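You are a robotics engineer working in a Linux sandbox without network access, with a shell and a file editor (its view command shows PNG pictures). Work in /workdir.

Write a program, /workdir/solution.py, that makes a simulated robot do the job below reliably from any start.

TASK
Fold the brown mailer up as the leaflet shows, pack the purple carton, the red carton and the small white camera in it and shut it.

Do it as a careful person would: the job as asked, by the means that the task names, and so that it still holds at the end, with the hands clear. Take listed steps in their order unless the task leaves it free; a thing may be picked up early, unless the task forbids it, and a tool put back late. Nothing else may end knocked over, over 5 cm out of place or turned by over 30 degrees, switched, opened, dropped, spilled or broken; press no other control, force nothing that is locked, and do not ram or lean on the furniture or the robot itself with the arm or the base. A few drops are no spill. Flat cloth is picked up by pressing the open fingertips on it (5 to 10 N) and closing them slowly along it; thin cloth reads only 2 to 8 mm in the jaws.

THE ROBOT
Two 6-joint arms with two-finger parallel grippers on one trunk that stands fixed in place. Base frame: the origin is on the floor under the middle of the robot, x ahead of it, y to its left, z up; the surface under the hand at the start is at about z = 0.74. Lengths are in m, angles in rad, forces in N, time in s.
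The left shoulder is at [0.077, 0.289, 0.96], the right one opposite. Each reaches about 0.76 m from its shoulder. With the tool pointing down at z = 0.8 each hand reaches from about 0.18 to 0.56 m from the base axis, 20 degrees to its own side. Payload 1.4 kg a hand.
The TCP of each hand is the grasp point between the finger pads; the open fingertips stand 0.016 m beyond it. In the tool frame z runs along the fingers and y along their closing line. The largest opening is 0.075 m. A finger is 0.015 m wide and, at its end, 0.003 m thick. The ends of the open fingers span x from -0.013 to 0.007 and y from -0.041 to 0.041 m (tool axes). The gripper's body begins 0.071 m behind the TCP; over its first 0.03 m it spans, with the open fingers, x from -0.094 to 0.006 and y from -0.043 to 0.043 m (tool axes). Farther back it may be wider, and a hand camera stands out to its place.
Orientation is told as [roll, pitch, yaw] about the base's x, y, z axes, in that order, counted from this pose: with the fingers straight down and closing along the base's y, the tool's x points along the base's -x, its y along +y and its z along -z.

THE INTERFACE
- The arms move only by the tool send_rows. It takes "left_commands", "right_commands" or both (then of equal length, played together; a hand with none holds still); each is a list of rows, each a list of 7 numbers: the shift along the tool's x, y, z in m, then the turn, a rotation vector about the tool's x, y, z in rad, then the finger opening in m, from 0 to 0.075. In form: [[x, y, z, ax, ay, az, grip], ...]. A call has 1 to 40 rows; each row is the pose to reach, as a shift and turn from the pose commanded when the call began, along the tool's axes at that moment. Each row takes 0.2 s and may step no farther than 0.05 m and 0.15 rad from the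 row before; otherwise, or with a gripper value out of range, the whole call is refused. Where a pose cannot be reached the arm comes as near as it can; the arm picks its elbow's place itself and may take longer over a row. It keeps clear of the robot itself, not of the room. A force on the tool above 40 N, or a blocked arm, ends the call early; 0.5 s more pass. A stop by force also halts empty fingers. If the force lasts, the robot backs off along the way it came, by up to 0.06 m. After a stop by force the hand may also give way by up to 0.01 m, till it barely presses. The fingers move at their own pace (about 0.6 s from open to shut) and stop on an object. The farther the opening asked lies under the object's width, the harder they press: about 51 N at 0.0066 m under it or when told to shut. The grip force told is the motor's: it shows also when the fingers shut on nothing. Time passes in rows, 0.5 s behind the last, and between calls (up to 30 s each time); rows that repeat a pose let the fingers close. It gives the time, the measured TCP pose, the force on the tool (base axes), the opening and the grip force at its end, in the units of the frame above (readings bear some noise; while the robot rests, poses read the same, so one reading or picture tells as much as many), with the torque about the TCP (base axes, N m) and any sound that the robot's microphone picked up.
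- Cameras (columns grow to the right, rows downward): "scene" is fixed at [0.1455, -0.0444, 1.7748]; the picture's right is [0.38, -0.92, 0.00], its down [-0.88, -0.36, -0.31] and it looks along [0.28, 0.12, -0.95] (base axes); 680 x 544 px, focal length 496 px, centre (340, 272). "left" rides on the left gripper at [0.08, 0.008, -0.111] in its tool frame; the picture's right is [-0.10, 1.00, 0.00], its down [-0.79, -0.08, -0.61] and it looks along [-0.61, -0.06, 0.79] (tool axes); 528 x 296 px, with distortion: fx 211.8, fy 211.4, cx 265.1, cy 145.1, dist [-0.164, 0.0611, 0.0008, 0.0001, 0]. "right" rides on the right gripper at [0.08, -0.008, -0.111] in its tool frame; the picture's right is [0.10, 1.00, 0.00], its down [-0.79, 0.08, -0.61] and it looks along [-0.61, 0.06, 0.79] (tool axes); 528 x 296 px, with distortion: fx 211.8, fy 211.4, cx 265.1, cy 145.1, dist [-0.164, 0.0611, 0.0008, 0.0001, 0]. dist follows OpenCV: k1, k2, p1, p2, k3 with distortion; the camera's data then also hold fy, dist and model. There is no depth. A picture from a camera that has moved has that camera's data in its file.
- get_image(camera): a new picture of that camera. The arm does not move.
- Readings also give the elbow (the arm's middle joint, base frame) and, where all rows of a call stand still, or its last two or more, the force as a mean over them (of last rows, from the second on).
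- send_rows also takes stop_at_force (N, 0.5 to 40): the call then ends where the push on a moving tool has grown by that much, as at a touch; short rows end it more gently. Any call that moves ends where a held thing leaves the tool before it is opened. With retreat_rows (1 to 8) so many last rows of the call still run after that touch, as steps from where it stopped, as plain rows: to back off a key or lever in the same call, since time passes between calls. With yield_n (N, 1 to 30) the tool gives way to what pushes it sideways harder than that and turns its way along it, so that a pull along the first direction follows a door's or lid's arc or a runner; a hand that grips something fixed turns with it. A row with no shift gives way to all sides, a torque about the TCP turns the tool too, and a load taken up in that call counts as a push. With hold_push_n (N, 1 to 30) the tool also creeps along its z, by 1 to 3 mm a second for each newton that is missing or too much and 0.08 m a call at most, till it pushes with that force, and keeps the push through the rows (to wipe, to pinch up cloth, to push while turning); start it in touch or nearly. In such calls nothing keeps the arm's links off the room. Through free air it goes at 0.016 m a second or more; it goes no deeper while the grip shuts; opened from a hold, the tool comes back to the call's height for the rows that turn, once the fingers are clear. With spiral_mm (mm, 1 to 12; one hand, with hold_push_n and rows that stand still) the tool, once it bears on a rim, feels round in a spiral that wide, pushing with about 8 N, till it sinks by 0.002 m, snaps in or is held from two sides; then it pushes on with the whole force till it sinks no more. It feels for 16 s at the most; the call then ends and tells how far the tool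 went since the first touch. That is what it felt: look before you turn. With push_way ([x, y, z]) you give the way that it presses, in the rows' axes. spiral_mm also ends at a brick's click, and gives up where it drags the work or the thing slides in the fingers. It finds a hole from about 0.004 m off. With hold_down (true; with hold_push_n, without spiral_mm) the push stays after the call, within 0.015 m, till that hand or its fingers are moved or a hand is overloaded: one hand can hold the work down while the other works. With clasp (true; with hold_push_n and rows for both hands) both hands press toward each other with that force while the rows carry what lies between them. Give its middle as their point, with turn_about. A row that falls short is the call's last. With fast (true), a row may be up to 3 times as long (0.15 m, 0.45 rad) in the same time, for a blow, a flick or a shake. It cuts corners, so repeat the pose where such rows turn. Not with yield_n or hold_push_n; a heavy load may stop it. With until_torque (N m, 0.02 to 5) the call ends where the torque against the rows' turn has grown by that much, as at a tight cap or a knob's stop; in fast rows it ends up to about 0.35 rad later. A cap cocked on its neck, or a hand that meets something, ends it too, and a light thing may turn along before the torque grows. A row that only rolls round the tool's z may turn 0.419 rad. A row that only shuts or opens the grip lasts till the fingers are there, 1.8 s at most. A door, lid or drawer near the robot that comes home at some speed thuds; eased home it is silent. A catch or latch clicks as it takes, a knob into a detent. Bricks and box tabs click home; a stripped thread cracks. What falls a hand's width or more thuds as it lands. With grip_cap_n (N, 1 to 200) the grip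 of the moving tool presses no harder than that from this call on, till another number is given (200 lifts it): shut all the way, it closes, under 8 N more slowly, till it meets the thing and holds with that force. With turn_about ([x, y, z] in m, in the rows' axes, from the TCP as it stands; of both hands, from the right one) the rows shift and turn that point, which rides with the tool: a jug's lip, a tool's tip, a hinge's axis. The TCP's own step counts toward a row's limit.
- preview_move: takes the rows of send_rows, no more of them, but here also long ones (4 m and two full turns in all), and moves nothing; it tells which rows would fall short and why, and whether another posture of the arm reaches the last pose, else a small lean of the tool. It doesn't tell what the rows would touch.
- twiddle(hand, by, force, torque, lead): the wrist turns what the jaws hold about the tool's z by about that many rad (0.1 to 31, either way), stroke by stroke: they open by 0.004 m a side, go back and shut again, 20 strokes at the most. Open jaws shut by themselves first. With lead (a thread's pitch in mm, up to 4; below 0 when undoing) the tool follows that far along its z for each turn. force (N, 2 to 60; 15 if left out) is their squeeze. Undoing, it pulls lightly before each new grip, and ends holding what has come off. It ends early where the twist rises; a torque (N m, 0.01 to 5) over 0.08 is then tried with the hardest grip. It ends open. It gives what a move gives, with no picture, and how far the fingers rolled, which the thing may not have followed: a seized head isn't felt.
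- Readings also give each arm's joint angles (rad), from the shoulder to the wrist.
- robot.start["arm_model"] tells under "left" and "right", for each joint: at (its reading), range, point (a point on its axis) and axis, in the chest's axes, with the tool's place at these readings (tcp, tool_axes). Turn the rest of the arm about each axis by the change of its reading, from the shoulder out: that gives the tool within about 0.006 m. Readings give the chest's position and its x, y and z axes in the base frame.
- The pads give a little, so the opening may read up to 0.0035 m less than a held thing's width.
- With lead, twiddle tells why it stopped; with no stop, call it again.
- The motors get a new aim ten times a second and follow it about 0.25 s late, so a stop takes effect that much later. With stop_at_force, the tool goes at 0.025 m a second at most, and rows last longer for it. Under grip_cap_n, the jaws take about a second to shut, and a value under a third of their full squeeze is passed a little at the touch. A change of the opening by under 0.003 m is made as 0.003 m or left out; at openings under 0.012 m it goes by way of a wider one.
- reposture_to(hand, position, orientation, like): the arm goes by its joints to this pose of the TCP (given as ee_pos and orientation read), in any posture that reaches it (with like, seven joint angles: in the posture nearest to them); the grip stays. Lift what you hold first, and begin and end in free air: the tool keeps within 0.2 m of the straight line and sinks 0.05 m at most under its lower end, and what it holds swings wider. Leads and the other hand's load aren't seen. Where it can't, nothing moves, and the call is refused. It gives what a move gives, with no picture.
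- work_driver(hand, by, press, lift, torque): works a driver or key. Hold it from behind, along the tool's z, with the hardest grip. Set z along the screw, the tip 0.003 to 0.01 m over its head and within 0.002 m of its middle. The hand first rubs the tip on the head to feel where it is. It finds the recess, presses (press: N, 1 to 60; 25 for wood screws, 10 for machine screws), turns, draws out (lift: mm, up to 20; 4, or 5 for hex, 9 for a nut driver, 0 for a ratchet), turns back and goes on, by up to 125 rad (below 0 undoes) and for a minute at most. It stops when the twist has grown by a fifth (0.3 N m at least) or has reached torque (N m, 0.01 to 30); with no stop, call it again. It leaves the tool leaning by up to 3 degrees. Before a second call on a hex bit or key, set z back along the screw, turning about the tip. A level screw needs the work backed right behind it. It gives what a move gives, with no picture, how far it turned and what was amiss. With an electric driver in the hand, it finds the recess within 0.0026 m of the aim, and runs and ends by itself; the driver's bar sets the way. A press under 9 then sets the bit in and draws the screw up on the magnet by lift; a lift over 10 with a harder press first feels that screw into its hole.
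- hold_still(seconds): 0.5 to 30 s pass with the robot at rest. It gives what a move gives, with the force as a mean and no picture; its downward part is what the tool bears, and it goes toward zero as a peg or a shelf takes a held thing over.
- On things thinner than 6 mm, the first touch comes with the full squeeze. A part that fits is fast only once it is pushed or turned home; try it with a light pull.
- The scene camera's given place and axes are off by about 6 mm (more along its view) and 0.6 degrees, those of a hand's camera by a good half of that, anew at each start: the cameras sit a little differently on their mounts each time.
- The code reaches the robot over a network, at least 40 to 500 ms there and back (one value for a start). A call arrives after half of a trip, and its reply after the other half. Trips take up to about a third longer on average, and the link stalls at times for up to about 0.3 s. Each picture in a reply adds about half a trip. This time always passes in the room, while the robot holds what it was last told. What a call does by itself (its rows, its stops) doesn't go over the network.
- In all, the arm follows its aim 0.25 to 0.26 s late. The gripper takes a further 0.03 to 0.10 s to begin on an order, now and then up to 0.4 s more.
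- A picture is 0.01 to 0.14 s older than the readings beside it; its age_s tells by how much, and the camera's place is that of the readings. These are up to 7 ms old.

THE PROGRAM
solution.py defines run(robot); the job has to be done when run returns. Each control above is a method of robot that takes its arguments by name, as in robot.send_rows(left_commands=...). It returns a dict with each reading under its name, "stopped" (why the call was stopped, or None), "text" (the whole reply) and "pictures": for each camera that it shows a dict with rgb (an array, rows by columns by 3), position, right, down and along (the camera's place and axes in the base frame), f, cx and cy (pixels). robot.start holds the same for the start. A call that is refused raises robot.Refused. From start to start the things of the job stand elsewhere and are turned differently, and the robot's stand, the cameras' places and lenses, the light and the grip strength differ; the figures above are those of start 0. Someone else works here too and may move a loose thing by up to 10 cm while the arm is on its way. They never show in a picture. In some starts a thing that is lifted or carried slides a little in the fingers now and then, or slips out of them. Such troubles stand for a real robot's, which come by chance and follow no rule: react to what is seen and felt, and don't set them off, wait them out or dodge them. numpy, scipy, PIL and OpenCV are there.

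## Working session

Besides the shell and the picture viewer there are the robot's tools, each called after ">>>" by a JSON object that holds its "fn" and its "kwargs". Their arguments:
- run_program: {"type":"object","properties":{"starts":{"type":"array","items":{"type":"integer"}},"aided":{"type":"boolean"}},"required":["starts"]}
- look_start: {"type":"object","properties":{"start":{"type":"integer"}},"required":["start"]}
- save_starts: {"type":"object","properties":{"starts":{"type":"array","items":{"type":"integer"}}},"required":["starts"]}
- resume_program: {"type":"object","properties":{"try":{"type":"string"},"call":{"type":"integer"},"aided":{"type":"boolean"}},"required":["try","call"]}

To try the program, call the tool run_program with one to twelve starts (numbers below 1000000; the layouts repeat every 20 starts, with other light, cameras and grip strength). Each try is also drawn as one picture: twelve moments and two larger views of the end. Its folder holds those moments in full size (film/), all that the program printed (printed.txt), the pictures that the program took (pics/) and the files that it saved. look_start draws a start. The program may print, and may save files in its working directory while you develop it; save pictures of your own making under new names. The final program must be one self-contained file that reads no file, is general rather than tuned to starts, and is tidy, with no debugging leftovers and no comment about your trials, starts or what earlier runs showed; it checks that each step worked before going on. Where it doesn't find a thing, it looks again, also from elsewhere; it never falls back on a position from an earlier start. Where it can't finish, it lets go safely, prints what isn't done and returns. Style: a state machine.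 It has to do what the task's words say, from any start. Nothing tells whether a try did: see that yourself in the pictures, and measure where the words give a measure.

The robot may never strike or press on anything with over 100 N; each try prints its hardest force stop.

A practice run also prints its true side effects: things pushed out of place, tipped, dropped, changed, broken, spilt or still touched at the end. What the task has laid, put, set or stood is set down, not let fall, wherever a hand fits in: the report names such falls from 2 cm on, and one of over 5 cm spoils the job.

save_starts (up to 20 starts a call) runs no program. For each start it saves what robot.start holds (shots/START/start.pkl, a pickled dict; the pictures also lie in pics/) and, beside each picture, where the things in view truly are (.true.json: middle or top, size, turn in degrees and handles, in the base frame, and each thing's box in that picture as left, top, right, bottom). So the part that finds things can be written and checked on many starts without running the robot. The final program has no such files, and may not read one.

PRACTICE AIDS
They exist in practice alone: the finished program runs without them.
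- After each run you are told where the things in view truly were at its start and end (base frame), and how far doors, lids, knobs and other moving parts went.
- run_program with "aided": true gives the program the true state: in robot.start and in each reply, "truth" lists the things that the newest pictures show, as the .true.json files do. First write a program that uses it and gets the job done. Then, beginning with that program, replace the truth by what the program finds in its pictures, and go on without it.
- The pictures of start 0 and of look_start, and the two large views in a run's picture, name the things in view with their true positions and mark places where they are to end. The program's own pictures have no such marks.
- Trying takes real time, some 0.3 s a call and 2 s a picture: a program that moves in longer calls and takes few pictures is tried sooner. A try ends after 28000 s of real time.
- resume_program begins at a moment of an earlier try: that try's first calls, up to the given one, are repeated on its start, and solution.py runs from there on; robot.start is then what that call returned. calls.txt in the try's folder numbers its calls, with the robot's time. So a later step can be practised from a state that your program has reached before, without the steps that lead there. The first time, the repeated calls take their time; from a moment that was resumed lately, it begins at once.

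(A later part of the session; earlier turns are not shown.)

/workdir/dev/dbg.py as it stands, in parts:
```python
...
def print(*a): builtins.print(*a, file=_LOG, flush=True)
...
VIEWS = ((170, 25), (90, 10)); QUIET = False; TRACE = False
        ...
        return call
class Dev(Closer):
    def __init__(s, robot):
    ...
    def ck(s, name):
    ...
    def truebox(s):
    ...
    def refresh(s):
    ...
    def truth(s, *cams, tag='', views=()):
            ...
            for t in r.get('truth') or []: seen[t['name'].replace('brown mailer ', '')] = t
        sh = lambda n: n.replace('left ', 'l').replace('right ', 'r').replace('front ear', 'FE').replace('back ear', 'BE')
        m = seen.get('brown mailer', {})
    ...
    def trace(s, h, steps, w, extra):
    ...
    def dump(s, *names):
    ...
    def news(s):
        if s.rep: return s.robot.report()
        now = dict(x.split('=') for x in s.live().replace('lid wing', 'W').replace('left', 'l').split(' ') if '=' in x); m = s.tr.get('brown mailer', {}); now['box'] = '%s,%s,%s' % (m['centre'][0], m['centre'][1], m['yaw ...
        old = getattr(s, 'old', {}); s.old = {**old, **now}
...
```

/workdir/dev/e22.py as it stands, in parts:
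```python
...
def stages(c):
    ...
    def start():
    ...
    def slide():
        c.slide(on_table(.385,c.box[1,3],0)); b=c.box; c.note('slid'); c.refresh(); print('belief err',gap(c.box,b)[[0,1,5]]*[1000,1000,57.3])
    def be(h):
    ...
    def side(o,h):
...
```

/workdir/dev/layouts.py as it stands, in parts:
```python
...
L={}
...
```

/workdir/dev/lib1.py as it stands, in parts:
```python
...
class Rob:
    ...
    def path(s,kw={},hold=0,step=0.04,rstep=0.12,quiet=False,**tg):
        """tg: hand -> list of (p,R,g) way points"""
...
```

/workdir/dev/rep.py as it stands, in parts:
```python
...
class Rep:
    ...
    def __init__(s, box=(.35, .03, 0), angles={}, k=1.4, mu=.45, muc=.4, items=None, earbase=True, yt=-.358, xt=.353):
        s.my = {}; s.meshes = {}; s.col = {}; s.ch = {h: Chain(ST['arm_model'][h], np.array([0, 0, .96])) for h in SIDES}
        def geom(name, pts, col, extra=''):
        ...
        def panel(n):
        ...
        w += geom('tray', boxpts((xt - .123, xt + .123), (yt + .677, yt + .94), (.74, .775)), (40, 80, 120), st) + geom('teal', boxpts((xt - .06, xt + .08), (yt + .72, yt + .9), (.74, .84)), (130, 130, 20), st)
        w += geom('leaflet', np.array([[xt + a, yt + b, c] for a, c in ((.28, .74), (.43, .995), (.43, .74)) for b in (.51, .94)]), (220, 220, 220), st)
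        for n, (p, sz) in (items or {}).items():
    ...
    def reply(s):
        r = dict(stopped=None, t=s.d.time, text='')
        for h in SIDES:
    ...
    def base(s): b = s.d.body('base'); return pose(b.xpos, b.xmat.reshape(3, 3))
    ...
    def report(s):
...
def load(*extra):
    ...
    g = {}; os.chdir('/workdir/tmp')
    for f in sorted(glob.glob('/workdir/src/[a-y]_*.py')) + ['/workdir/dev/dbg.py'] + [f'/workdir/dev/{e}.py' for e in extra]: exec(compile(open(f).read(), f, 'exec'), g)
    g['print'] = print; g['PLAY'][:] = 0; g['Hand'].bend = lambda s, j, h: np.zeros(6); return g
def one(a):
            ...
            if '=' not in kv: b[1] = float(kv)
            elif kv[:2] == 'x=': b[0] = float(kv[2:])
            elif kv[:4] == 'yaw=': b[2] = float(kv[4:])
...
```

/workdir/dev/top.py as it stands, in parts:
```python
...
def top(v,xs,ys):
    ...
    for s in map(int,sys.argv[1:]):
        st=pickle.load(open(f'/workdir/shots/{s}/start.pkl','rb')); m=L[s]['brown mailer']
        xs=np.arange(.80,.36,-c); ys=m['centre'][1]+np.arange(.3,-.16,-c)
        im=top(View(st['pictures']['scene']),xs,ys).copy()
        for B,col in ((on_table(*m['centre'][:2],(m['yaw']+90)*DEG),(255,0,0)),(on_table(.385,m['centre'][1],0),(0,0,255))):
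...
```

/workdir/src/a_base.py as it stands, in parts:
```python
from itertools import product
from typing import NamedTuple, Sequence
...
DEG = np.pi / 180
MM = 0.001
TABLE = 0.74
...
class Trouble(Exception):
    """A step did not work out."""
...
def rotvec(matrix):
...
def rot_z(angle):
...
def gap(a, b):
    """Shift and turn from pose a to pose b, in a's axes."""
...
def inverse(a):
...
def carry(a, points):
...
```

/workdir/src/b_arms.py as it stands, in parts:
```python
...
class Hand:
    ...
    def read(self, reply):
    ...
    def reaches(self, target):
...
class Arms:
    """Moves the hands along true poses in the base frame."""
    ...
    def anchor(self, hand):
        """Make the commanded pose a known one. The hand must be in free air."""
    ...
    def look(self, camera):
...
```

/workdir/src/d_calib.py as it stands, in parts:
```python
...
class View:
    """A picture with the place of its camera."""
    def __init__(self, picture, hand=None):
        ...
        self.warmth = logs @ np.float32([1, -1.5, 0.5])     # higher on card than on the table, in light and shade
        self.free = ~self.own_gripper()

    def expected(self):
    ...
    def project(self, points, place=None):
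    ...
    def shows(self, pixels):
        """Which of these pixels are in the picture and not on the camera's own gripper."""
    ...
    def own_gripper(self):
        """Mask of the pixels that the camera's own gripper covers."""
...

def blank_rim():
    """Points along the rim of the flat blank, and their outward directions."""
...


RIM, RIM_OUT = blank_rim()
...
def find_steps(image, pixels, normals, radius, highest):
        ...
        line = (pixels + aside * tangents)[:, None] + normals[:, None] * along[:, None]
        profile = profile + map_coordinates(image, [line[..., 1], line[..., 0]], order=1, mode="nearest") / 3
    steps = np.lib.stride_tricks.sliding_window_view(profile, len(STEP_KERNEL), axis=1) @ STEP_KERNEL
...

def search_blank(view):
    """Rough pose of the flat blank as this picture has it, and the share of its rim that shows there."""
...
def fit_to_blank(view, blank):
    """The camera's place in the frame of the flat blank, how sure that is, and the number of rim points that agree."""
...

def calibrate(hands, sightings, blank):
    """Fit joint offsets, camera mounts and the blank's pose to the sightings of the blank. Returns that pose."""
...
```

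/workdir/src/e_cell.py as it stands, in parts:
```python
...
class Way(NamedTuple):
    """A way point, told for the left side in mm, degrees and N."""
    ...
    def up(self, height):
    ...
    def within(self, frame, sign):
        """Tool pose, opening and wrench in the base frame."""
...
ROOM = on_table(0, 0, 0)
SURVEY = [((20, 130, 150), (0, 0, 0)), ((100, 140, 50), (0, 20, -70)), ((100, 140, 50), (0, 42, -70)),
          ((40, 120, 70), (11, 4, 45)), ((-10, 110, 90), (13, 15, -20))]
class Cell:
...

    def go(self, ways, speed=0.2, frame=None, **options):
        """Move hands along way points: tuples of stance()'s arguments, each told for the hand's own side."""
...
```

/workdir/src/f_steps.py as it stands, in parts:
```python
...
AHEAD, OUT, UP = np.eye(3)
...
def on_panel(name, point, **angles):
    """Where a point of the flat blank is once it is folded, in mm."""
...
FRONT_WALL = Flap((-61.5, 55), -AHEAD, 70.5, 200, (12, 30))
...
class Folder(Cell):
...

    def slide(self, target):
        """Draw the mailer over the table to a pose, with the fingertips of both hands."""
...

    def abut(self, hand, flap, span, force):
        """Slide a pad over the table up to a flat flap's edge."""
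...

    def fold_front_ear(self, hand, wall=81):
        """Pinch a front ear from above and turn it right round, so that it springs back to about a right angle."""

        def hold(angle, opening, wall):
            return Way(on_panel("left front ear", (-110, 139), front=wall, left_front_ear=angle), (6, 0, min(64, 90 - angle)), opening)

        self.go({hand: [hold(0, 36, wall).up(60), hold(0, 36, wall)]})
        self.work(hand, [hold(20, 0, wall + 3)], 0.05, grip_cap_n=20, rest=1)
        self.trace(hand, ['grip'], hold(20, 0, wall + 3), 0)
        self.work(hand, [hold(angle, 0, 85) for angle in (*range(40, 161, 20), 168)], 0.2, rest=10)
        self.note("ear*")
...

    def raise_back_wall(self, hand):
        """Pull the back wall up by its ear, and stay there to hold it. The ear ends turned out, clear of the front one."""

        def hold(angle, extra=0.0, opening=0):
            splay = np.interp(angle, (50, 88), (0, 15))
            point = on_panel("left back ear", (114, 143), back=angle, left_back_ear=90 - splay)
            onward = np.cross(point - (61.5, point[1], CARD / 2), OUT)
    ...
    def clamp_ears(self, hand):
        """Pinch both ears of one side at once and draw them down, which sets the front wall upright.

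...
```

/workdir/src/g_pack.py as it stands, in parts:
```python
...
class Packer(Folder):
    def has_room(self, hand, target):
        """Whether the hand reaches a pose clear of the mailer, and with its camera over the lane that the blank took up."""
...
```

View /workdir/tmp/a.png

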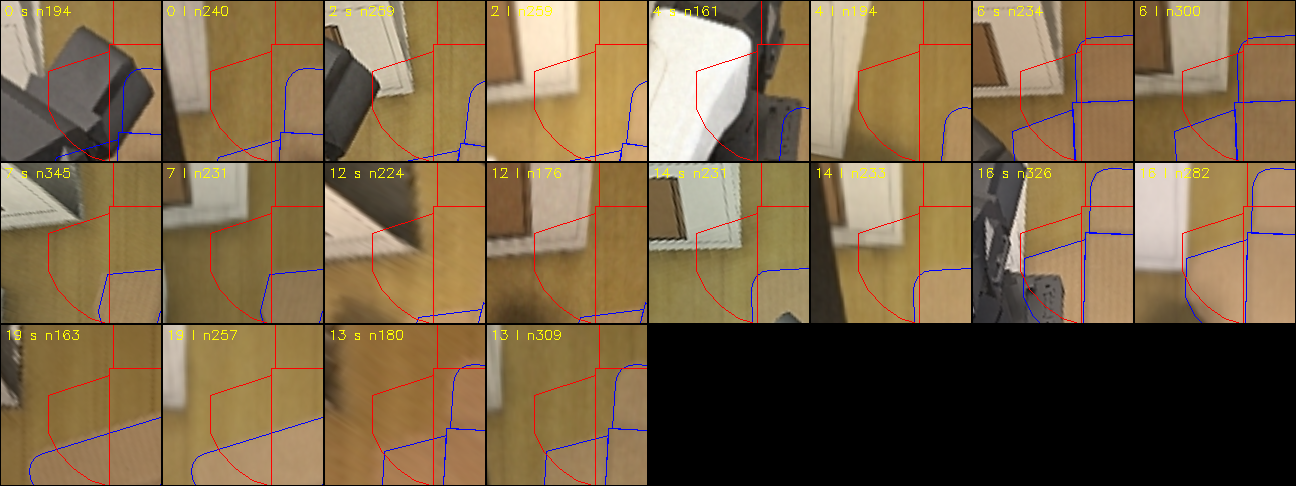

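```bash
cd /workdir
python3 - <<'E'
import re
p='/workdir/src/e_cell.py'; s=open(p).read()
a=s.index('SURVEY = ['); b=s.index('    def go(self, ways')
s=s[:a]+'''LOOK = Way((-55, 150, 135), (4, 12, 0), 75)
OVERVIEWS = [Way((330, 130, 200), (0, 0, 0), 75), Way((400, 150, 200), (15, 5, 0), 75), Way((300, 220, 200), (0, 10, -30), 75)]
SURVEY = [Way(tip, angles, 75) for tip, angles in [
    ((-20, 130, 150), (0, 0, 0)), ((40, 130, 65), (0, 20, -70)), ((40, 120, 75), (0, 42, -70)),
    ((0, 130, 70), (11, 4, 40)), ((-40, 110, 90), (13, 15, -20))]] + [LOOK]


class Cell:
    """The robot, the mailer and what is known of them."""

    def __init__(self, robot):
        self.arms = Arms(robot)
        self.left, self.right = self.arms.hands["left"], self.arms.hands["right"]
        self.both = (self.left, self.right)
        self.box = None
        self.angles = {}

    def sight(self):
        """Each hand's sighting of the flat blank, if it has one: its view, the camera's place over the blank and how sure that is."""
        sightings = []
        for hand in self.both:
            view = self.arms.look(hand.side)
            place, spread, count = fit_to_blank(view, self.box) if self.box is not None else (None, None, 0)
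            if count < 150:
                anew = fit_to_blank(view, search_blank(view)[0])
                place, spread, count = anew if anew[2] > 1.1 * count else (place, spread, count)
            self.log('sight', hand.side, count)
            if count > 90:
                sightings.append((view, place, spread))
        return sightings

    def log(self, *words):
        pass

'''+s[b:]
open(p,'w').write(s)

p='/workdir/src/d_calib.py'; s=open(p).read()
s=s.replace('''def calibrate(hands''','''def blank_in(sighting):
    """The pose of the flat blank that a sighting gives."""
    view, place, _ = sighting
    seen = view.expected() @ inverse(place)
    return on_table(*seen[:2, 3], rotvec(seen[:3, :3])[2])


def apart(a, b):
    """How far the rim of the mailer moves, in mm, between two poses of it."""
    step = gap(a, b)
    return (np.linalg.norm(step[:3]) + 0.15 * np.linalg.norm(step[3:])) / MM


def calibrate(hands''')
s+='''

def choose_place(view, blank):
    """Where to work: near the blank's lane and within good reach, with the lid clear of anything white that stands behind it."""
    cell = 0.002
    xs, ys = np.arange(0.45, 0.76, cell), blank[1, 3] + np.arange(-0.1, 0.25, cell)
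    pixels = view.project(np.stack([*np.meshgrid(xs, ys, indexing="ij"), np.full((len(xs), len(ys)), TABLE)], axis=-1))
    card = view.project(carry(blank, RIM - 0.01 * RIM_OUT))
    usual = np.median(sample(view.yellow, card[view.shows(card)]))
    white = view.shows(pixels) & (sample(view.yellow, pixels) < usual - 0.25) & (ys > blank[1, 3] + 0.06)
    blocked = np.maximum.accumulate(cv2.morphologyEx(white.astype(np.uint8), cv2.MORPH_OPEN, np.ones((7, 7))), axis=0)
    room = np.minimum(cv2.distanceTransform(1 - blocked, cv2.DIST_L2, 3) * cell / MM, 99)

    def cost(x, aside, yaw):
        rim = carry(on_table(x * MM, blank[1, 3] + aside * MM, yaw * DEG), RIM[RIM[:, 0] > 0.15])
        clear = sample(room, (rim[:, 1::-1] - [ys[0], xs[0]]) / cell).min()
        return (385 - x) / 5 + abs(aside) / 4 + abs(yaw) / 2 + 4 * max(0, 9 - clear)

    x, aside, yaw = min(product((385, 378, 370), range(0, -17, -4), range(0, -17, -1)), key=lambda option: cost(*option))
    return on_table(x * MM, blank[1, 3] + aside * MM, yaw * DEG)
'''
s=s.replace('''        self.free = ~self.own_gripper()''','''        self.yellow = logs[..., 0] - logs[..., 2]
        self.free = ~self.own_gripper()''')
s=s.replace('''def blank_rim():''','''def sample(image, pixels):
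    return map_coordinates(image, [pixels[..., 1], pixels[..., 0]], order=1, mode="nearest")


def blank_rim():''')
s=s.replace('''map_coordinates(image, [line[..., 1], line[..., 0]], order=1, mode="nearest") / 3''','sample(image, line) / 3')
open(p,'w').write(s)

p='/workdir/src/f_steps.py'; s=open(p).read()
a=s.index('    def slide(self'); b=s.index('    def abut(')
s=s[:a]+'''    def towing(self):
        """Where both hands' fingertips stand to draw the mailer over the table."""
        return Way((np.clip(440 - self.box[0, 3] / MM, -30, 50), 62, 4), (0, 28, 0))

    def slide(self, targets):
        """Draw the mailer over the table through these poses."""
        touch = self.towing()._replace(push=-7 * UP)
        self.go({hand: [self.towing().up(12)] for hand in self.both})
        self.go({hand: [self.towing(), touch] for hand in self.both}, 0.06)

        def fingertips():
            return np.array([carry(hand.pose, [0, 0, 0.016]) for hand in self.both])

        held = carry(inverse(self.box), fingertips())
        for target in np.repeat(targets, 3, axis=0):
            misses = carry(target, held) - fingertips()
            if np.linalg.norm(misses[:, :2], axis=1).max() < 0.004:
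                continue
            drags = [3.2 * miss / max(np.linalg.norm(miss), 0.008) @ target[:3, :3] * (1, hand.sign, 0)
                     for hand, miss in zip(self.both, misses)]
            for frame in (self.box, target):
                self.go({hand: [touch._replace(push=touch.push + drag)] for hand, drag in zip(self.both, drags)}, 0.08, frame)
            (left, right), (from_left, from_right) = fingertips(), held
            yaw = np.arctan2(*(left - right)[1::-1]) - np.arctan2(*(from_left - from_right)[1::-1])
            self.box = on_table(*((left + right) / 2 - rot_z(yaw) @ held.mean(axis=0))[:2], yaw)
        eased = [Way(self.where(hand), touch.angles) for hand in self.both]
        self.go({hand: [way._replace(push=touch.push), way, way.up(60)] for hand, way in zip(self.both, eased)}, 0.12)

    def shove(self, hand, u, start, end):
        """Push what lies on the table outward with the closed fingers."""
        begin, finish = Way((u, start, 8), (22, -10, 0)), Way((u, end, 8), (22, -10, 0), push=1.5 * OUT)
        self.go({hand: [begin.up(80), begin.up(30)]})
        self.go({hand: [begin, finish, begin._replace(tip=(u, end - 8, 10))]}, 0.06)
        self.go({hand: [begin.up(80)]})

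'''+s[b:]
s=s.replace('''    def fold_front_ear(self, hand, wall=81):
        """Pinch a front ear from above and turn it right round, so that it springs back to about a right angle."""

        def hold(angle, opening, wall):
            return Way(on_panel("left front ear", (-110, 139), front=wall, left_front_ear=angle), (6, 0, min(64, 90 - angle)), opening)

        self.go({hand: [hold(0, 36, wall).up(60), hold(0, 36, wall)]})
        self.work(hand, [hold(20, 0, wall + 3)], 0.05, grip_cap_n=20, rest=1)
        self.trace(hand, ['grip'], hold(20, 0, wall + 3), 0)
        self.work(hand, [hold(angle, 0, 85) for angle in (*range(40, 161, 20), 168)], 0.2, rest=10)''','''    def fold_front_ear(self, hand, last):
        """Pinch a front ear from above and turn it right round, so that it springs back to about a right angle."""
        first, wall = self.angles.get(hand.side + " front ear", 0), self.angles["front"]

        def hold(angle, opening, wall):
            return Way(on_panel("left front ear", (-110, 139), front=wall, left_front_ear=angle), (6, 0, min(most, 90 - angle)), opening)

        for most in (64, 58, 52, 46, 40):
            if all(hand.reaches(hold(first, 0, wall).up(height).within(self.box, hand.sign)[0]) for height in (0, 60)):
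                break
        astride = hold(first, 36 + (64 - most) / 2, wall)
        self.go({hand: [astride.up(60), astride]})
        gripped = max(first, 84 - most)
        self.work(hand, [hold(gripped, 0, wall + 3)], 0.05, grip_cap_n=20, rest=1)
        self.trace(hand, ['grip'], hold(gripped, 0, wall + 3), 0)
        self.work(hand, [hold(angle, 0, 85) for angle in np.linspace(gripped, last, 8)[1:]], 0.2, rest=10)''')
open(p,'w').write(s)
E
cat > src/i_job.py <<'E'


# ---------------------------------------------------------------- the job

class Job(Closer):
    """The states of the job. Each one acts, checks what came of it and returns the state that follows."""

    def __init__(self, robot):
        super().__init__(robot)
        self.worker = self.holder = self.place = None
        self.waiting = list(THINGS)

    def swap(self):
        self.worker, self.holder = self.holder, self.worker

    def angle(self, panel):
        """The angle at which a panel of the working hand's side was last seen."""
        return self.angles.get(f"{self.worker.side} {panel}", 0)

    def check(self, panel):
        """Look at the mailer with the working hand, and return the angle of a panel."""
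        name = panel if panel in PANELS else f"{self.worker.side} {panel}"
        self.see(self.worker, name)
        return self.angles[name]

    def locate(self):
        """find the flat mailer"""
        for hand in self.both:
            self.arms.anchor(hand)
        self.box = None
        self.go({hand: [OVERVIEWS[self.attempt % len(OVERVIEWS)]] for hand in self.both}, frame=ROOM)
        sightings = self.sight()
        if len(sightings) < 2:
            return self.locate
        self.box = calibrate(self.both, sightings, blank_in(sightings[0]))
        self.go({self.left: [((380, 60, 160), (22, 0, 0), 75)], self.right: [((380, 150, 160), (22, 0, 0), 75)]},
                frame=on_table(0, self.box[1, 3], 0))
        ahead = self.sight()
        if len(ahead) < 2 or max(apart(self.box, blank_in(sighting)) for sighting in ahead) > 25:
            return self.locate
        self.box = calibrate(self.both, sightings + ahead, self.box)
        view, place, _ = ahead[0]
        view.place = self.box @ place
        self.lane, self.place = self.box[1, 3], choose_place(view, self.box)
        return self.square

    def square(self):
        """draw the flat mailer to where both hands can work on it"""
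        self.go({hand: [self.towing().up(90)] for hand in self.both})
        sightings = self.sight()
        if not sightings:
            return self.locate
        before, self.box = self.box, blank_in(sightings[0])
        if apart(before, self.box) > 20:
            return self.square
        turned = self.place.copy()
        turned[0, 3] = min(self.box[0, 3], turned[0, 3])
        self.slide([turned, self.place])
        return self.survey

    def survey(self):
        """calibrate the hands on the flat mailer"""
        sightings, frame = [], self.box
        for way in SURVEY:
            self.go({hand: [way] for hand in self.both}, frame=frame)
            sightings += self.sight()
            if {view.hand for view, *_ in sightings} != set(self.both):
                return self.locate
            self.box = calibrate(self.both, sightings, self.box)
        misfit = max(apart(self.box, blank_in(sighting)) for sighting in sightings)
        self.log('misfit', misfit, 'off', apart(self.box, self.place))
        if misfit > 15:
            return self.survey
        if apart(self.box, self.place) > 14:
            return self.square
        self.worker, self.holder = self.both[::-1] if self.box[1, 3] > 0.04 else self.both
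        self.pin(self.holder, 0, 15, (0, 45, 0))
        return self.crease_side

    def crease_side(self):
        """break in the crease of a side flap while there is room for it"""
        self.go({self.worker: [((-10, 250, 80), (12, 7, 0), 75, 1)]})
        raised = self.prise(self.worker, INNER_WALL)
        self.check("inner")
        if not raised:
            return self.crease_side
        return self.front_ear if "front" in self.angles else self.front_wall

    def front_wall(self):
        """stand the front wall up"""
        turning = Way((-80, 120, 130), (15, 15, -50), 30)
        self.go({self.worker: [turning, ((-110, 105, 90), (4, 16, -90), 75, -1)]})
        if self.angles.get("front", 0) > 8 or self.prise(self.worker, FRONT_WALL):
            self.turn_over(self.worker, FRONT_WALL, 138, 10)
        self.go({self.worker: [turning]})
        return self.front_ear if self.check("front") > 70 else self.front_wall

    def front_ear(self):
        """fold a front ear in"""
        self.go({self.worker: [((-70, 145, 120), (6, 0, 0), 36)]})
        self.fold_front_ear(self.worker, 168 + 5 * self.attempt)
        return self.make_room if self.check("front ear") > 86 else self.front_ear

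    def make_room(self):
        """push the things away from the edge of a back ear"""
        hand = self.worker
        for thing in THINGS:
            if thing.side == hand.side:
                self.go({hand: [BESIDE]})
                rim = self.footprint(hand, thing, self.find(hand, thing))
                inner = rim[np.abs(rim[:, 0] - 95) < 30, 1].min(initial=999)
                self.log(thing.name, 'inner edge', inner)
                if inner < 186:
                    u = rim[:, 0].mean()
                    edge = rim[np.abs(rim[:, 0] - u) < 10, 1].min()
                    self.shove(hand, u, edge - 16, edge + 194 - inner)
                    return self.make_room
        return self.back_ear

    def back_ear(self):
        """fold a back ear in"""
        self.go({self.worker: [((20, 160, 120), (15, 7, 0), 50, 1), ((80, 165, 90), (20, 7, 0), 50, 1)]})
        for _ in range(1 + self.attempt if self.angle("back ear") < 8 else 0):
            self.flick(self.worker, BACK_EAR)
        self.turn_over(self.worker, BACK_EAR, 170, 3.5)
        if self.check("back ear") < 86:
            return self.back_ear
        return self.back_wall if self.holder.side + " back ear" in self.angles else self.change_hands

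    def change_hands(self):
        """hold the mailer with the other hand"""
        self.unpin(((0, 40, 100), (0, 35, 0)), LOOK)
        self.swap()
        self.pin(self.holder, 20, 50, (0, 22, 0))
        self.see(self.worker)
        return self.crease_side

    def back_wall(self):
        """stand the back wall up"""
        hand, other = self.worker, self.holder
        stand = Way((0, 20, 4), (14, 32, -90))
        self.unpin(((5, 70, 110), (10, 20, -50)))
        self.go({other: [((5, 30, 90), (12, 25, -90)), stand.up(10)]})
        self.press(other, stand)
        self.go({hand: [((100, 110, 110), (10, 0, 0), 36)]})
        held = self.raise_back_wall(hand)
        self.unpin(((-10, 60, 90), (14, 30, -90)), ((-20, 115, 118), (20, 15, -55), 40))
        self.pinned, self.pinned_at = (hand, held), self.box
        self.swap()
        if self.check("back") < 84:
            raise Trouble("the back wall has slipped out of the fingers")
        return self.clamp

    def clamp(self):
        """set the front wall upright and hold both walls by their ears"""
        held = self.pinned[1]
        self.hold(self.worker, self.clamp_ears(self.worker))
        self.leave_ear(self.holder, held)
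        self.swap()
        self.see(self.worker, "front", "back", self.worker.side + " front ear", self.worker.side + " back ear")
        if min(self.angles["front"], self.angles["back"]) < 86:
            raise Trouble("the front and back walls do not stay upright")
        return self.side_up

    def side_up(self):
        """raise a side flap"""
        self.go({self.worker: [((-10, 160, 120), (24, 7, 0), 60, 1), ((-10, 250, 80), (15, 7, 0), 60, 1)]})
        self.lift_side(self.worker)
        self.note("lifted")
        return self.side_over

    def side_over(self):
        """roll a side wall over the ears and lock it"""
        self.roll_side(self.worker)
        self.note("rolled*")
        holding = self.lock_side(self.worker)
        self.angles.update({f"{self.worker.side} {panel}": 90 for panel in ("outer", "top", "inner")})
        angles = self.pinned[1].angles
        self.hold(self.worker, holding)
        self.let_go(self.holder, angles)
        self.swap()
        self.see(self.worker)
        if self.angle("outer") < 80:
            return self.side_up
        self.let_go(self.holder, holding.angles)
        self.see(self.holder)
        return self.wing

    def wing(self):
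        """fold a wing of the lid"""
        self.hold_wall(self.holder)
        self.see(self.worker)
        self.fold_wing(self.worker, 170 + 3 * self.attempt)
        self.leave_wall(self.holder)
        if self.check("lid wing"[4:]) < 88:
            return self.wing
        self.swap()
        return self.wing if self.angle("wing") < 88 else self.fill

    def fill(self):
        """pack the things"""
        thing = self.waiting[0]
        self.go({hand: [BESIDE] for hand in self.both})
        self.pack(thing)
        self.see(self.arms.hands[thing.side])
        self.waiting.pop(0)
        return self.fill if self.waiting else self.shut

    def shut(self):
        """shut the lid"""
        self.worker, self.holder = self.both if self.box[1, 3] < 0.02 else self.both[::-1]
        self.go({hand: [BESIDE] for hand in self.both})
        self.tuck_in(self.worker, self.holder)
        self.go({hand: [LOOK] for hand in self.both})
        return None if self.check("lid") > 87 else self.shut

    def run(self, state=None):
        state, visits = state or self.locate, Counter()
        while state:
            key = (state, self.worker, len(self.waiting))
            self.attempt = visits[key]
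            visits[key] += 1
            if self.attempt > 3:
                raise Trouble(f"four attempts to {state.__doc__} have failed")
            self.enter(state)
            state = state()

    def enter(self, state):
        pass
E
sed -i 's/^from itertools import product/from collections import Counter\nfrom itertools import product/' src/a_base.py
sed -i 's/"lid wing"\[4:\]/"wing"/' src/i_job.py
python3 - <<'E'
p='/workdir/src/g_pack.py'; s=open(p).read()
s=s.replace('''    def has_room(self''','''    def footprint(self, hand, thing, place):
        """Points round the foot of a thing, on the mailer and told for the left side, in mm."""
        square = [(a, b) for a, b in product(np.linspace(-0.5, 0.5, 9), repeat=2) if max(abs(a), abs(b)) == 0.5]
        return carry(inverse(self.box) @ place, np.pad(square, ((0, 0), (0, 1))) * thing.size * MM) / MM * (1, hand.sign, 1)

    def has_room(self''',1)
open(p,'w').write(s)
p='/workdir/dev/dbg.py'; s=open(p).read()
s=s.replace('class Dev(Closer):','class Dev(Job):')
open(p,'w').write(s)
E
cat > dev/go.py <<'E'


# aided driver: the job with the truth in place of see() and find(); records pictures
TRACE=True; VIEWS=((200,35),); STOP=None; FROM=None; MORE=True; LAYOUT=None; CHEAT=True
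SETUP=dict(box=(.385,.002,0))
LOOK_B=Way((50,170,125),(10,15,0),75); LOOK_C=Way((-15,150,125),(0,25,-80),75)
def tname(n): return {'front':'front wall','back':'back wall'}.get(n) or n
class Go(Dev):
    looks=[]; state=''
    def log(s,*w): print('   .',*[round(float(x),1) if isinstance(x,(float,np.floating)) else x for x in w])
    def note(s,tag):
        if s.rep: return Dev.note(s,tag)
        print('  ',tag,s.news())
    def shoot(s,hand,tag,names=()):
        r=s.robot.get_image(camera=hand.side); T={t['name'].replace('brown mailer ',''):t for t in r.get('truth') or []}; s.tr.update(T)
        plain=lambda h:{k:(v.copy() if isinstance(v,np.ndarray) else v) for k,v in h.__dict__.items() if k!='chain'}
        s.looks.append(dict(n=s.robot.n,cam=hand.side,tag=tag,state=s.state,names=names,hands={h.side:plain(h) for h in s.both},truth=dict(s.tr),seen=list(T),box=s.box,angles=dict(s.angles),box0=getattr(s,'box0',None),tbox=s.tbox))
        pickle.dump((s.robot.start['arm_model'],s.looks),open('looks.pkl','wb'))
        return View(r['pictures'][hand.side],hand)
    def sight(s):
        s.arms.look=lambda cam:s.shoot(s.arms.hands[cam],'sight')
        return Job.sight(s)
    def tangle(s,n):
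        if s.rep: return s.robot.angles()[n]
        for k,t in s.tr.items():
            if k.replace(' lid wing',' wing').replace(' wall','').replace(' flap','').replace(' strip','')==n: return t['now']
        print('NO TRUTH',n,list(s.tr)); return 0
    def see(s,hand,*names):
        s.go({hand:[LOOK]})
        if not s.rep: s.shoot(hand,'A',names)
        s.refresh(); 
        if MORE and s.state not in ('crease_side','change_hands'):
            for tag,w in [('B',LOOK_B)]*(s.state=='back_ear')+[('C',LOOK_C)]*(s.state in ('front_wall','front_ear','back_wall','clamp','wing','shut')):
                s.go({hand:[w]})
                if not s.rep: s.shoot(hand,tag,names)
                s.go({hand:[LOOK]})
        for n in names: s.angles[n]=s.tangle(n)
        print('  see',hand.side,{n:round(s.angles[n]) for n in names},s.news())
    def find(s,hand,thing):
        if s.rep: b=s.robot.d.body(thing.name); return on_table(*b.xpos[:2],rotvec(b.xmat.reshape(3,3))[2])
        s.shoot(hand,'find',(thing.name,)); t=s.tr[thing.name]; print('  found',thing.name,t['centre'],t['yaw'],'' if thing.name in s.looks[-1]['seen'] else 'NOT IN VIEW')
        return s.box0@inverse(s.tbox)@on_table(*t['centre'][:2],((t['yaw']+180)%180-90)*DEG)
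    def locate(s):
        if s.rep: s.box=s.robot.base(); s.lane=s.box[1,3]; s.place=s.box; return s.survey
        n=Job.locate(s)
        if n==s.square: m=s.tr['brown mailer']; print('  box',s.box[:2,3],rotvec(s.box[:3,:3])[2]/DEG,'true',m['centre'],m['yaw']+90,'place',s.place[:2,3],rotvec(s.place[:3,:3])[2]/DEG)
        return n
    def survey(s):
        if s.rep:
            for w in SURVEY: s.go({h:[w] for h in s.both})
            s.worker,s.holder=s.both[::-1] if s.box[1,3]>.04 else s.both
            s.pin(s.holder,0,15,(0,45,0)); return s.crease_side
        pin=s.pin
        def first(*a): s.tbox=s.truebox(); s.box0=s.box; print('  belief err',gap(s.tbox,s.box)[[0,1,5]]*[1000,1000,57.3]); pin(*a)
        s.pin=first; n=Job.survey(s); del s.pin
        return n
    def enter(s,state):
        name=state.__name__; s.state=name; side=s.worker.side[0] if s.worker else ''
        tag=f'{name}_{side}{len(s.waiting) if name=="fill" else ""}{s.attempt or ""}'
        if s.rep: print('--',tag,s.robot.report())
        else: s.who=dict(worker=s.worker and s.worker.side,waiting=len(s.waiting),clicks=s.arms.clicks); s.ck(tag)
        if STOP and tag.startswith(STOP): raise StopIteration
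def run(robot):
    c=Go(robot); state=None
    if c.at:
        state=getattr(c,c.state); c.waiting=THINGS[3-c.who['waiting']:]
        if c.who['worker']: c.worker=c.arms.hands[c.who['worker']]; c.holder=[h for h in c.both if h is not c.worker][0]
    if FROM:
        c.box=c.robot.base(); c.lane=c.box[1,3]; c.worker,c.holder=c.both; c.angles={n:a for n,a in c.robot.angles().items() if a}; c.go({h:[LOOK] for h in c.both}); state=getattr(c,FROM)
    try: c.run(state); print('DONE',c.news()); builtins.print('DONE')
    except StopIteration: pass
    except Trouble as e: print('TROUBLE',c.state,e,c.news()); builtins.print('TROUBLE',c.state,e)
E
python3 - <<'E'
p='/workdir/dev/rep.py'; s=open(p).read()
s=s.replace("""            elif kv[:2] == 'x=':""","""            elif kv[:2] == 's=':
                sys.path.insert(0, '/workdir/dev'); from layouts import L; T = L[int(kv[2:])]; b[1] = T['brown mailer']['centre'][1]; su['yt'] = b[1] - .39
                su['items'] = {n: ((max(T[n]['centre'][0], .485), T[n]['centre'][1], (T[n]['yaw'] + 90) * DEG), sz) for n, sz in (('purple carton', (.075, .048, .016)), ('red carton', (.075, .048, .016)), ('small white camera', (.062, .052, .028)))}
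            elif kv[:2] == 'x=':""")
s=s.replace("        w += geom('leaflet'","        if 0: w += geom('leaflet'")
s=s.replace("        r = dict(stopped=None, t=s.d.time, text='')","        r = dict(stopped=None, t=s.d.time, text='', heard='click' * (len(s.latched) > getattr(s, 'told', 0))); s.told = len(s.latched)")
open(p,'w').write(s)
E
python3 -c "
import sys; sys.path.insert(0,'dev')
from layouts import L
print([n[13:] for n in L[7] if n.startswith('brown mailer ')])"
(time python3 dev/rep.py go s=1,TRACE=False,STOP=\'side_up\' s=6,yaw=-12,TRACE=False,STOP=\'side_up\' s=12,yaw=-12,TRACE=False,STOP=\'side_up\' s=15,TRACE=False,STOP=\'side_up\' > tmp/r.txt) 2>&1 | tail -8; grep -E '^==|^--|!|TROUBLE|\*\*' tmp/r.txt | sed 's/|.*|[^!]*//' | cut -c1-150 | awk '/^--/{printf "%s ", $2; if ($0 !~ /!/) next} {print}'
```

```text
['inside', 'left outer wall', 'left front ear', 'left wall top', 'left inner wall', 'right outer wall', 'right wall top', 'left back ear', 'front wall', 'right inner wall', 'right back ear', 'right front ear']

real	1m28.492s
user	2m35.502s
sys	0m0.167s
== s=1,TRACE=False,STOP='side_up'
locate_ survey_    **  {'heard': ''}
   **  {'heard': ''}
   **  {'heard': ''}
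   **  {'heard': ''}
   **  {'heard': ''}
   **  {'heard': ''}
   **  {'heard': ''}
   **  {'heard': ''}
   **  {'heard': ''}
crease_side_r    **  {'heard': ''}
   **  {'heard': ''}
   **  {'heard': ''}
   **  {'heard': ''}
   **  {'heard': ''}
   **  {'heard': ''}
   **  {'heard': ''}
   **  {'heard': ''}
   **  {'heard': ''}
   **  {'heard': ''}
   **  {'heard': ''}
   **  {'heard': ''}
   **  {'heard': ''}
   **  {'heard': ''}
front_wall_r    **  {'heard': ''}
   **  {'heard': ''}
   **  {'heard': ''}
   **  {'heard': ''}
   **  {'heard': ''}
   **  {'heard': ''}
   **  {'heard': ''}
   **  {'heard': ''}
   **  {'heard': ''}
   **  {'heard': ''}
   **  {'heard': ''}
   **  {'heard': ''}
   **  {'heard': ''}
   **  {'heard': ''}
   **  {'heard': ''}
   **  {'heard': ''}
   **  {'heard': ''}
   **  {'heard': ''}
   **  {'heard': ''}
   **  {'heard': ''}
   **  {'heard': ''}
   **  {'heard': ''}
   **  {'heard': ''}
   **  {'heard': ''}
   **  {'heard': ''}
   **  {'heard': ''}
front_ear_r    **  {'heard': ''}
   **  {'heard': ''}
   **  {'heard': ''}
   **  {'heard': ''}
   **  {'heard': ''}
   **  {'heard': ''}
   **  {'heard': ''}
   **  {'heard': ''}
make_room_r    **  {'heard': ''}
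TROUBLE make_room the right hand cannot reach [ 0.533 -0.022  0.843]     box 385 127 z-0 yaw 0 
TROUBLE make_room the right hand cannot reach [ 0.533 -0.022  0.843]
== s=6,yaw=-12,TRACE=False,STOP='side_up'
locate_ survey_    **  {'heard': ''}
   **  {'heard': ''}
   **  {'heard': ''}
   **  {'heard': ''}
   **  {'heard': ''}
   **  {'heard': ''}
   **  {'heard': ''}
   **  {'heard': ''}
   **  {'heard': ''}
crease_side_l    **  {'heard': ''}
   **  {'heard': ''}
   **  {'heard': ''}
   **  {'heard': ''}
   **  {'heard': ''}
   **  {'heard': ''}
touch 2.0 [-11.  249.9   2. ] [-11.3 188.3   3.3] 61.564898631379606     box 385 -51 z-0 yaw -12 !Lfin+~tray=11
   **  {'heard': ''}
   **  {'heard': ''}
   **  {'heard': ''}
   **  {'heard': ''}
   **  {'heard': ''}
   **  {'heard': ''}
   **  {'heard': ''}
   **  {'heard': ''}
front_wall_l    **  {'heard': ''}
   **  {'heard': ''}
   **  {'heard': ''}
   **  {'heard': ''}
   **  {'heard': ''}
   **  {'heard': ''}
   **  {'heard': ''}
   **  {'heard': ''}
   **  {'heard': ''}
   **  {'heard': ''}
   **  {'heard': ''}
   **  {'heard': ''}
   **  {'heard': ''}
   **  {'heard': ''}
   **  {'heard': ''}
   **  {'heard': ''}
   **  {'heard': ''}
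   **  {'heard': ''}
   **  {'heard': ''}
   **  {'heard': ''}
   **  {'heard': ''}
   **  {'heard': ''}
   **  {'heard': ''}
   **  {'heard': ''}
   **  {'heard': ''}
   **  {'heard': ''}
front_ear_l    **  {'heard': ''}
   **  {'heard': ''}
   **  {'heard': ''}
   **  {'heard': ''}
   **  {'heard': ''}
   **  {'heard': ''}
   **  {'heard': ''}
   **  {'heard': ''}
make_room_l    **  {'heard': ''}
   **  {'heard': ''}
   **  {'heard': ''}
   **  {'heard': ''}
make_room_l1    **  {'heard': ''}
   **  {'heard': ''}
   **  {'heard': ''}
   **  {'heard': ''}
make_room_l2    **  {'heard': ''}
back_ear_l    **  {'heard': ''}
   **  {'heard': ''}
   **  {'heard': ''}
   **  {'heard': ''}
   **  {'heard': ''}
   **  {'heard': ''}
   **  {'heard': ''}
   **  {'heard': ''}
   **  {'heard': ''}
   **  {'heard': ''}
   **  {'heard': ''}
   **  {'heard': ''}
   **  {'heard': ''}
   **  {'heard': ''}
   **  {'heard': ''}
   **  {'heard': ''}
   **  {'heard': ''}
   **  {'heard': ''}
   **  {'heard': ''}
change_hands_l    **  {'heard': ''}
   **  {'heard': ''}
   **  {'heard': ''}
   **  {'heard': ''}
   **  {'heard': ''}
crease_side_r    **  {'heard': ''}
   **  {'heard': ''}
   **  {'heard': ''}
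   **  {'heard': ''}
   **  {'heard': ''}
   **  {'heard': ''}
touch 2.0 [-11.2 249.8   2.5] [-11.4 190.3   3.4] 59.48878234769946     box 386 -50 z-0 yaw -12 !Rcam~shelf=0
   **  {'heard': ''}
  rocked [-12.  243.8  29.4] [-11.  190.4   7.3] 0.0577841189469188     box 386 -50 z-0 yaw -12 !Rcam~shelf=8
   **  {'heard': ''}
   **  {'heard': ''}
   **  {'heard': ''}
   **  {'heard': ''}
touch 2.0 [-11.1 249.8   2.7] [-11.2 180.8   3.4] 69.0542861643387     box 386 -50 z-0 yaw -12 !Rcam~shelf=1
   **  {'heard': ''}
  rocked [-12.  239.4  37.6] [-10.6 183.5   5.2] 0.06460273868910008     box 386 -50 z-0 yaw -12 !Rcam~shelf=9
   **  {'heard': ''}
   **  {'heard': ''}
front_ear_r    **  {'heard': ''}
   **  {'heard': ''}
   **  {'heard': ''}
   **  {'heard': ''}
   **  {'heard': ''}
   **  {'heard': ''}
   **  {'heard': ''}
   **  {'heard': ''}
make_room_r    **  {'heard': ''}
   **  {'heard': ''}
   **  {'heard': ''}
   **  {'heard': ''}
make_room_r1    **  {'heard': ''}
   **  {'heard': ''}
back_ear_r    **  {'heard': ''}
   **  {'heard': ''}
   **  {'heard': ''}
   **  {'heard': ''}
   **  {'heard': ''}
   **  {'heard': ''}
   **  {'heard': ''}
   **  {'heard': ''}
   **  {'heard': ''}
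   **  {'heard': ''}
   **  {'heard': ''}
   **  {'heard': ''}
   **  {'heard': ''}
   **  {'heard': ''}
   **  {'heard': ''}
   **  {'heard': ''}
   **  {'heard': ''}
   **  {'heard': ''}
   **  {'heard': ''}
back_wall_r    **  {'heard': ''}
   **  {'heard': ''}
   **  {'heard': ''}
   **  {'heard': ''}
   **  {'heard': ''}
   **  {'heard': ''}
   **  {'heard': ''}
   **  {'heard': ''}
   **  {'heard': ''}
   **  {'heard': ''}
   **  {'heard': ''}
   **  {'heard': ''}
   **  {'heard': ''}
   **  {'heard': ''}
   **  {'heard': ''}
   **  {'heard': ''}
   **  {'heard': ''}
  see left {'back': 92}     box 386 -50 z0 yaw -12 !Rcam~shelf=2
clamp_l    **  {'heard': ''}
   **  {'heard': ''}
   **  {'heard': ''}
   **  {'heard': ''}
   **  {'heard': ''}
   **  {'heard': ''}
   **  {'heard': ''}
   **  {'heard': ''}
   **  {'heard': ''}
   **  {'heard': ''}
   **  {'heard': ''}
   **  {'heard': ''}
   **  {'heard': ''}
  see right {'front': 75, 'back': 86, 'right front ear': 89, 'right back ear': 90}     box 386 -52 z2 yaw -12 !Rcam~shelf=2
TROUBLE clamp the front and back walls do not stay upright     box 386 -52 z2 yaw -12 
TROUBLE clamp the front and back walls do not stay upright
== s=12,yaw=-12,TRACE=False,STOP='side_up'
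locate_ survey_    **  {'heard': ''}
   **  {'heard': ''}
   **  {'heard': ''}
   **  {'heard': ''}
   **  {'heard': ''}
   **  {'heard': ''}
   **  {'heard': ''}
   **  {'heard': ''}
   **  {'heard': ''}
crease_side_l    **  {'heard': ''}
   **  {'heard': ''}
   **  {'heard': ''}
   **  {'heard': ''}
   **  {'heard': ''}
   **  {'heard': ''}
   **  {'heard': ''}
   **  {'heard': ''}
   **  {'heard': ''}
   **  {'heard': ''}
   **  {'heard': ''}
   **  {'heard': ''}
   **  {'heard': ''}
   **  {'heard': ''}
front_wall_l    **  {'heard': ''}
   **  {'heard': ''}
   **  {'heard': ''}
   **  {'heard': ''}
   **  {'heard': ''}
   **  {'heard': ''}
   **  {'heard': ''}
   **  {'heard': ''}
   **  {'heard': ''}
   **  {'heard': ''}
   **  {'heard': ''}
   **  {'heard': ''}
   **  {'heard': ''}
   **  {'heard': ''}
   **  {'heard': ''}
   **  {'heard': ''}
   **  {'heard': ''}
   **  {'heard': ''}
   **  {'heard': ''}
   **  {'heard': ''}
   **  {'heard': ''}
   **  {'heard': ''}
   **  {'heard': ''}
   **  {'heard': ''}
   **  {'heard': ''}
   **  {'heard': ''}
front_ear_l    **  {'heard': ''}
   **  {'heard': ''}
   **  {'heard': ''}
   **  {'heard': ''}
   **  {'heard': ''}
   **  {'heard': ''}
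   **  {'heard': ''}
   **  {'heard': ''}
make_room_l    **  {'heard': ''}
   **  {'heard': ''}
   **  {'heard': ''}
   **  {'heard': ''}
make_room_l1    **  {'heard': ''}
   **  {'heard': ''}
   **  {'heard': ''}
   **  {'heard': ''}
make_room_l2    **  {'heard': ''}
back_ear_l    **  {'heard': ''}
   **  {'heard': ''}
   **  {'heard': ''}
   **  {'heard': ''}
   **  {'heard': ''}
   **  {'heard': ''}
   **  {'heard': ''}
   **  {'heard': ''}
   **  {'heard': ''}
   **  {'heard': ''}
   **  {'heard': ''}
   **  {'heard': ''}
   **  {'heard': ''}
   **  {'heard': ''}
   **  {'heard': ''}
   **  {'heard': ''}
   **  {'heard': ''}
   **  {'heard': ''}
   **  {'heard': ''}
change_hands_l    **  {'heard': ''}
   **  {'heard': ''}
   **  {'heard': ''}
   **  {'heard': ''}
   **  {'heard': ''}
crease_side_r    **  {'heard': ''}
   **  {'heard': ''}
   **  {'heard': ''}
   **  {'heard': ''}
   **  {'heard': ''}
   **  {'heard': ''}
touch 2.0 [-11.2 249.8   2.4] [-11.4 190.6   3.4] 59.26396527247909     box 385 34 z-0 yaw -12 !Rcam~shelf=0
   **  {'heard': ''}
  rocked [-12.  244.   29.4] [-11.  190.6   7.4] 0.057688903979934245     box 385 34 z-0 yaw -12 !Rcam~shelf=7
   **  {'heard': ''}
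   **  {'heard': ''}
   **  {'heard': ''}
   **  {'heard': ''}
touch 2.0 [-11.4 249.9   2.7] [-11.4 181.5   3.4] 68.41481893459569     box 385 34 z-0 yaw -12 !Rcam~shelf=0
   **  {'heard': ''}
  rocked [-12.3 239.6  37.5] [-10.9 183.7   5.2] 0.06459667681010049     box 385 34 z-0 yaw -12 !Rcam~shelf=9
   **  {'heard': ''}
   **  {'heard': ''}
front_ear_r    **  {'heard': ''}
   **  {'heard': ''}
   **  {'heard': ''}
   **  {'heard': ''}
   **  {'heard': ''}
   **  {'heard': ''}
   **  {'heard': ''}
   **  {'heard': ''}
make_room_r    **  {'heard': ''}
   **  {'heard': ''}
   **  {'heard': ''}
   **  {'heard': ''}
make_room_r1    **  {'heard': ''}
   **  {'heard': ''}
back_ear_r    **  {'heard': ''}
   **  {'heard': ''}
   **  {'heard': ''}
   **  {'heard': ''}
   **  {'heard': ''}
   **  {'heard': ''}
   **  {'heard': ''}
   **  {'heard': ''}
   **  {'heard': ''}
   **  {'heard': ''}
   **  {'heard': ''}
   **  {'heard': ''}
   **  {'heard': ''}
   **  {'heard': ''}
   **  {'heard': ''}
   **  {'heard': ''}
   **  {'heard': ''}
   **  {'heard': ''}
   **  {'heard': ''}
back_wall_r    **  {'heard': ''}
   **  {'heard': ''}
   **  {'heard': ''}
   **  {'heard': ''}
   **  {'heard': ''}
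   **  {'heard': ''}
   **  {'heard': ''}
   **  {'heard': ''}
   **  {'heard': ''}
   **  {'heard': ''}
   **  {'heard': ''}
   **  {'heard': ''}
   **  {'heard': ''}
   **  {'heard': ''}
   **  {'heard': ''}
   **  {'heard': ''}
   **  {'heard': ''}
  see left {'back': 92}     box 385 34 z0 yaw -12 !Rcam~shelf=4
clamp_l    **  {'heard': ''}
   **  {'heard': ''}
   **  {'heard': ''}
   **  {'heard': ''}
   **  {'heard': ''}
   **  {'heard': ''}
   **  {'heard': ''}
   **  {'heard': ''}
   **  {'heard': ''}
   **  {'heard': ''}
   **  {'heard': ''}
   **  {'heard': ''}
   **  {'heard': ''}
  see right {'front': 91, 'back': 83, 'right front ear': 90, 'right back ear': 91}     box 384 32 z2 yaw -11 !Rcam~shelf=6
TROUBLE clamp the front and back walls do not stay upright     box 384 32 z2 yaw -11 
TROUBLE clamp the front and back walls do not stay upright
== s=15,TRACE=False,STOP='side_up'
locate_ survey_    **  {'heard': ''}
   **  {'heard': ''}
   **  {'heard': ''}
   **  {'heard': ''}
   **  {'heard': ''}
   **  {'heard': ''}
   **  {'heard': ''}
   **  {'heard': ''}
   **  {'heard': ''}
crease_side_r    **  {'heard': ''}
   **  {'heard': ''}
   **  {'heard': ''}
   **  {'heard': ''}
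   **  {'heard': ''}
   **  {'heard': ''}
   **  {'heard': ''}
   **  {'heard': ''}
   **  {'heard': ''}
   **  {'heard': ''}
   **  {'heard': ''}
   **  {'heard': ''}
   **  {'heard': ''}
   **  {'heard': ''}
front_wall_r    **  {'heard': ''}
   **  {'heard': ''}
   **  {'heard': ''}
   **  {'heard': ''}
   **  {'heard': ''}
   **  {'heard': ''}
   **  {'heard': ''}
   **  {'heard': ''}
   **  {'heard': ''}
   **  {'heard': ''}
   **  {'heard': ''}
   **  {'heard': ''}
   **  {'heard': ''}
   **  {'heard': ''}
   **  {'heard': ''}
   **  {'heard': ''}
   **  {'heard': ''}
   **  {'heard': ''}
   **  {'heard': ''}
   **  {'heard': ''}
   **  {'heard': ''}
   **  {'heard': ''}
   **  {'heard': ''}
   **  {'heard': ''}
   **  {'heard': ''}
   **  {'heard': ''}
front_ear_r    **  {'heard': ''}
   **  {'heard': ''}
   **  {'heard': ''}
   **  {'heard': ''}
   **  {'heard': ''}
   **  {'heard': ''}
   **  {'heard': ''}
   **  {'heard': ''}
make_room_r    **  {'heard': ''}
   **  {'heard': ''}
   **  {'heard': ''}
   **  {'heard': ''}
make_room_r1    **  {'heard': ''}
   **  {'heard': ''}
back_ear_r    **  {'heard': ''}
   **  {'heard': ''}
   **  {'heard': ''}
   **  {'heard': ''}
   **  {'heard': ''}
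   **  {'heard': ''}
   **  {'heard': ''}
   **  {'heard': ''}
   **  {'heard': ''}
   **  {'heard': ''}
   **  {'heard': ''}
   **  {'heard': ''}
   **  {'heard': ''}
   **  {'heard': ''}
   **  {'heard': ''}
   **  {'heard': ''}
   **  {'heard': ''}
   **  {'heard': ''}
   **  {'heard': ''}
change_hands_r    **  {'heard': ''}
   **  {'heard': ''}
   **  {'heard': ''}
   **  {'heard': ''}
   **  {'heard': ''}
crease_side_l    **  {'heard': ''}
   **  {'heard': ''}
   **  {'heard': ''}
   **  {'heard': ''}
   **  {'heard': ''}
   **  {'heard': ''}
touch 2.0 [-12.2 249.8   1.9] [-12.5 189.4   3.2] 60.424689818772265     box 385 50 z-0 yaw 0 !Lfin+~tray=12
   **  {'heard': ''}
   **  {'heard': ''}
   **  {'heard': ''}
   **  {'heard': ''}
   **  {'heard': ''}
   **  {'heard': ''}
   **  {'heard': ''}
   **  {'heard': ''}
front_ear_l    **  {'heard': ''}
   **  {'heard': ''}
   **  {'heard': ''}
   **  {'heard': ''}
   **  {'heard': ''}
   **  {'heard': ''}
   **  {'heard': ''}
   **  {'heard': ''}
make_room_l    **  {'heard': ''}
back_ear_l    **  {'heard': ''}
   **  {'heard': ''}
   **  {'heard': ''}
   **  {'heard': ''}
   **  {'heard': ''}
   **  {'heard': ''}
   **  {'heard': ''}
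   **  {'heard': ''}
   **  {'heard': ''}
   **  {'heard': ''}
   **  {'heard': ''}
   **  {'heard': ''}
   **  {'heard': ''}
   **  {'heard': ''}
   **  {'heard': ''}
   **  {'heard': ''}
   **  {'heard': ''}
   **  {'heard': ''}
   **  {'heard': ''}
back_wall_l    **  {'heard': ''}
   **  {'heard': ''}
   **  {'heard': ''}
   **  {'heard': ''}
   **  {'heard': ''}
   **  {'heard': ''}
   **  {'heard': ''}
   **  {'heard': ''}
   **  {'heard': ''}
   **  {'heard': ''}
   **  {'heard': ''}
   **  {'heard': ''}
   **  {'heard': ''}
   **  {'heard': ''}
   **  {'heard': ''}
   **  {'heard': ''}
   **  {'heard': ''}
clamp_r    **  {'heard': ''}
   **  {'heard': ''}
   **  {'heard': ''}
   **  {'heard': ''}
   **  {'heard': ''}
   **  {'heard': ''}
   **  {'heard': ''}
   **  {'heard': ''}
   **  {'heard': ''}
   **  {'heard': ''}
   **  {'heard': ''}
   **  {'heard': ''}
   **  {'heard': ''}
TROUBLE clamp the front and back walls do not stay upright     box 383 52 z2 yaw 1 
TROUBLE clamp the front and back walls do not stay upright
```

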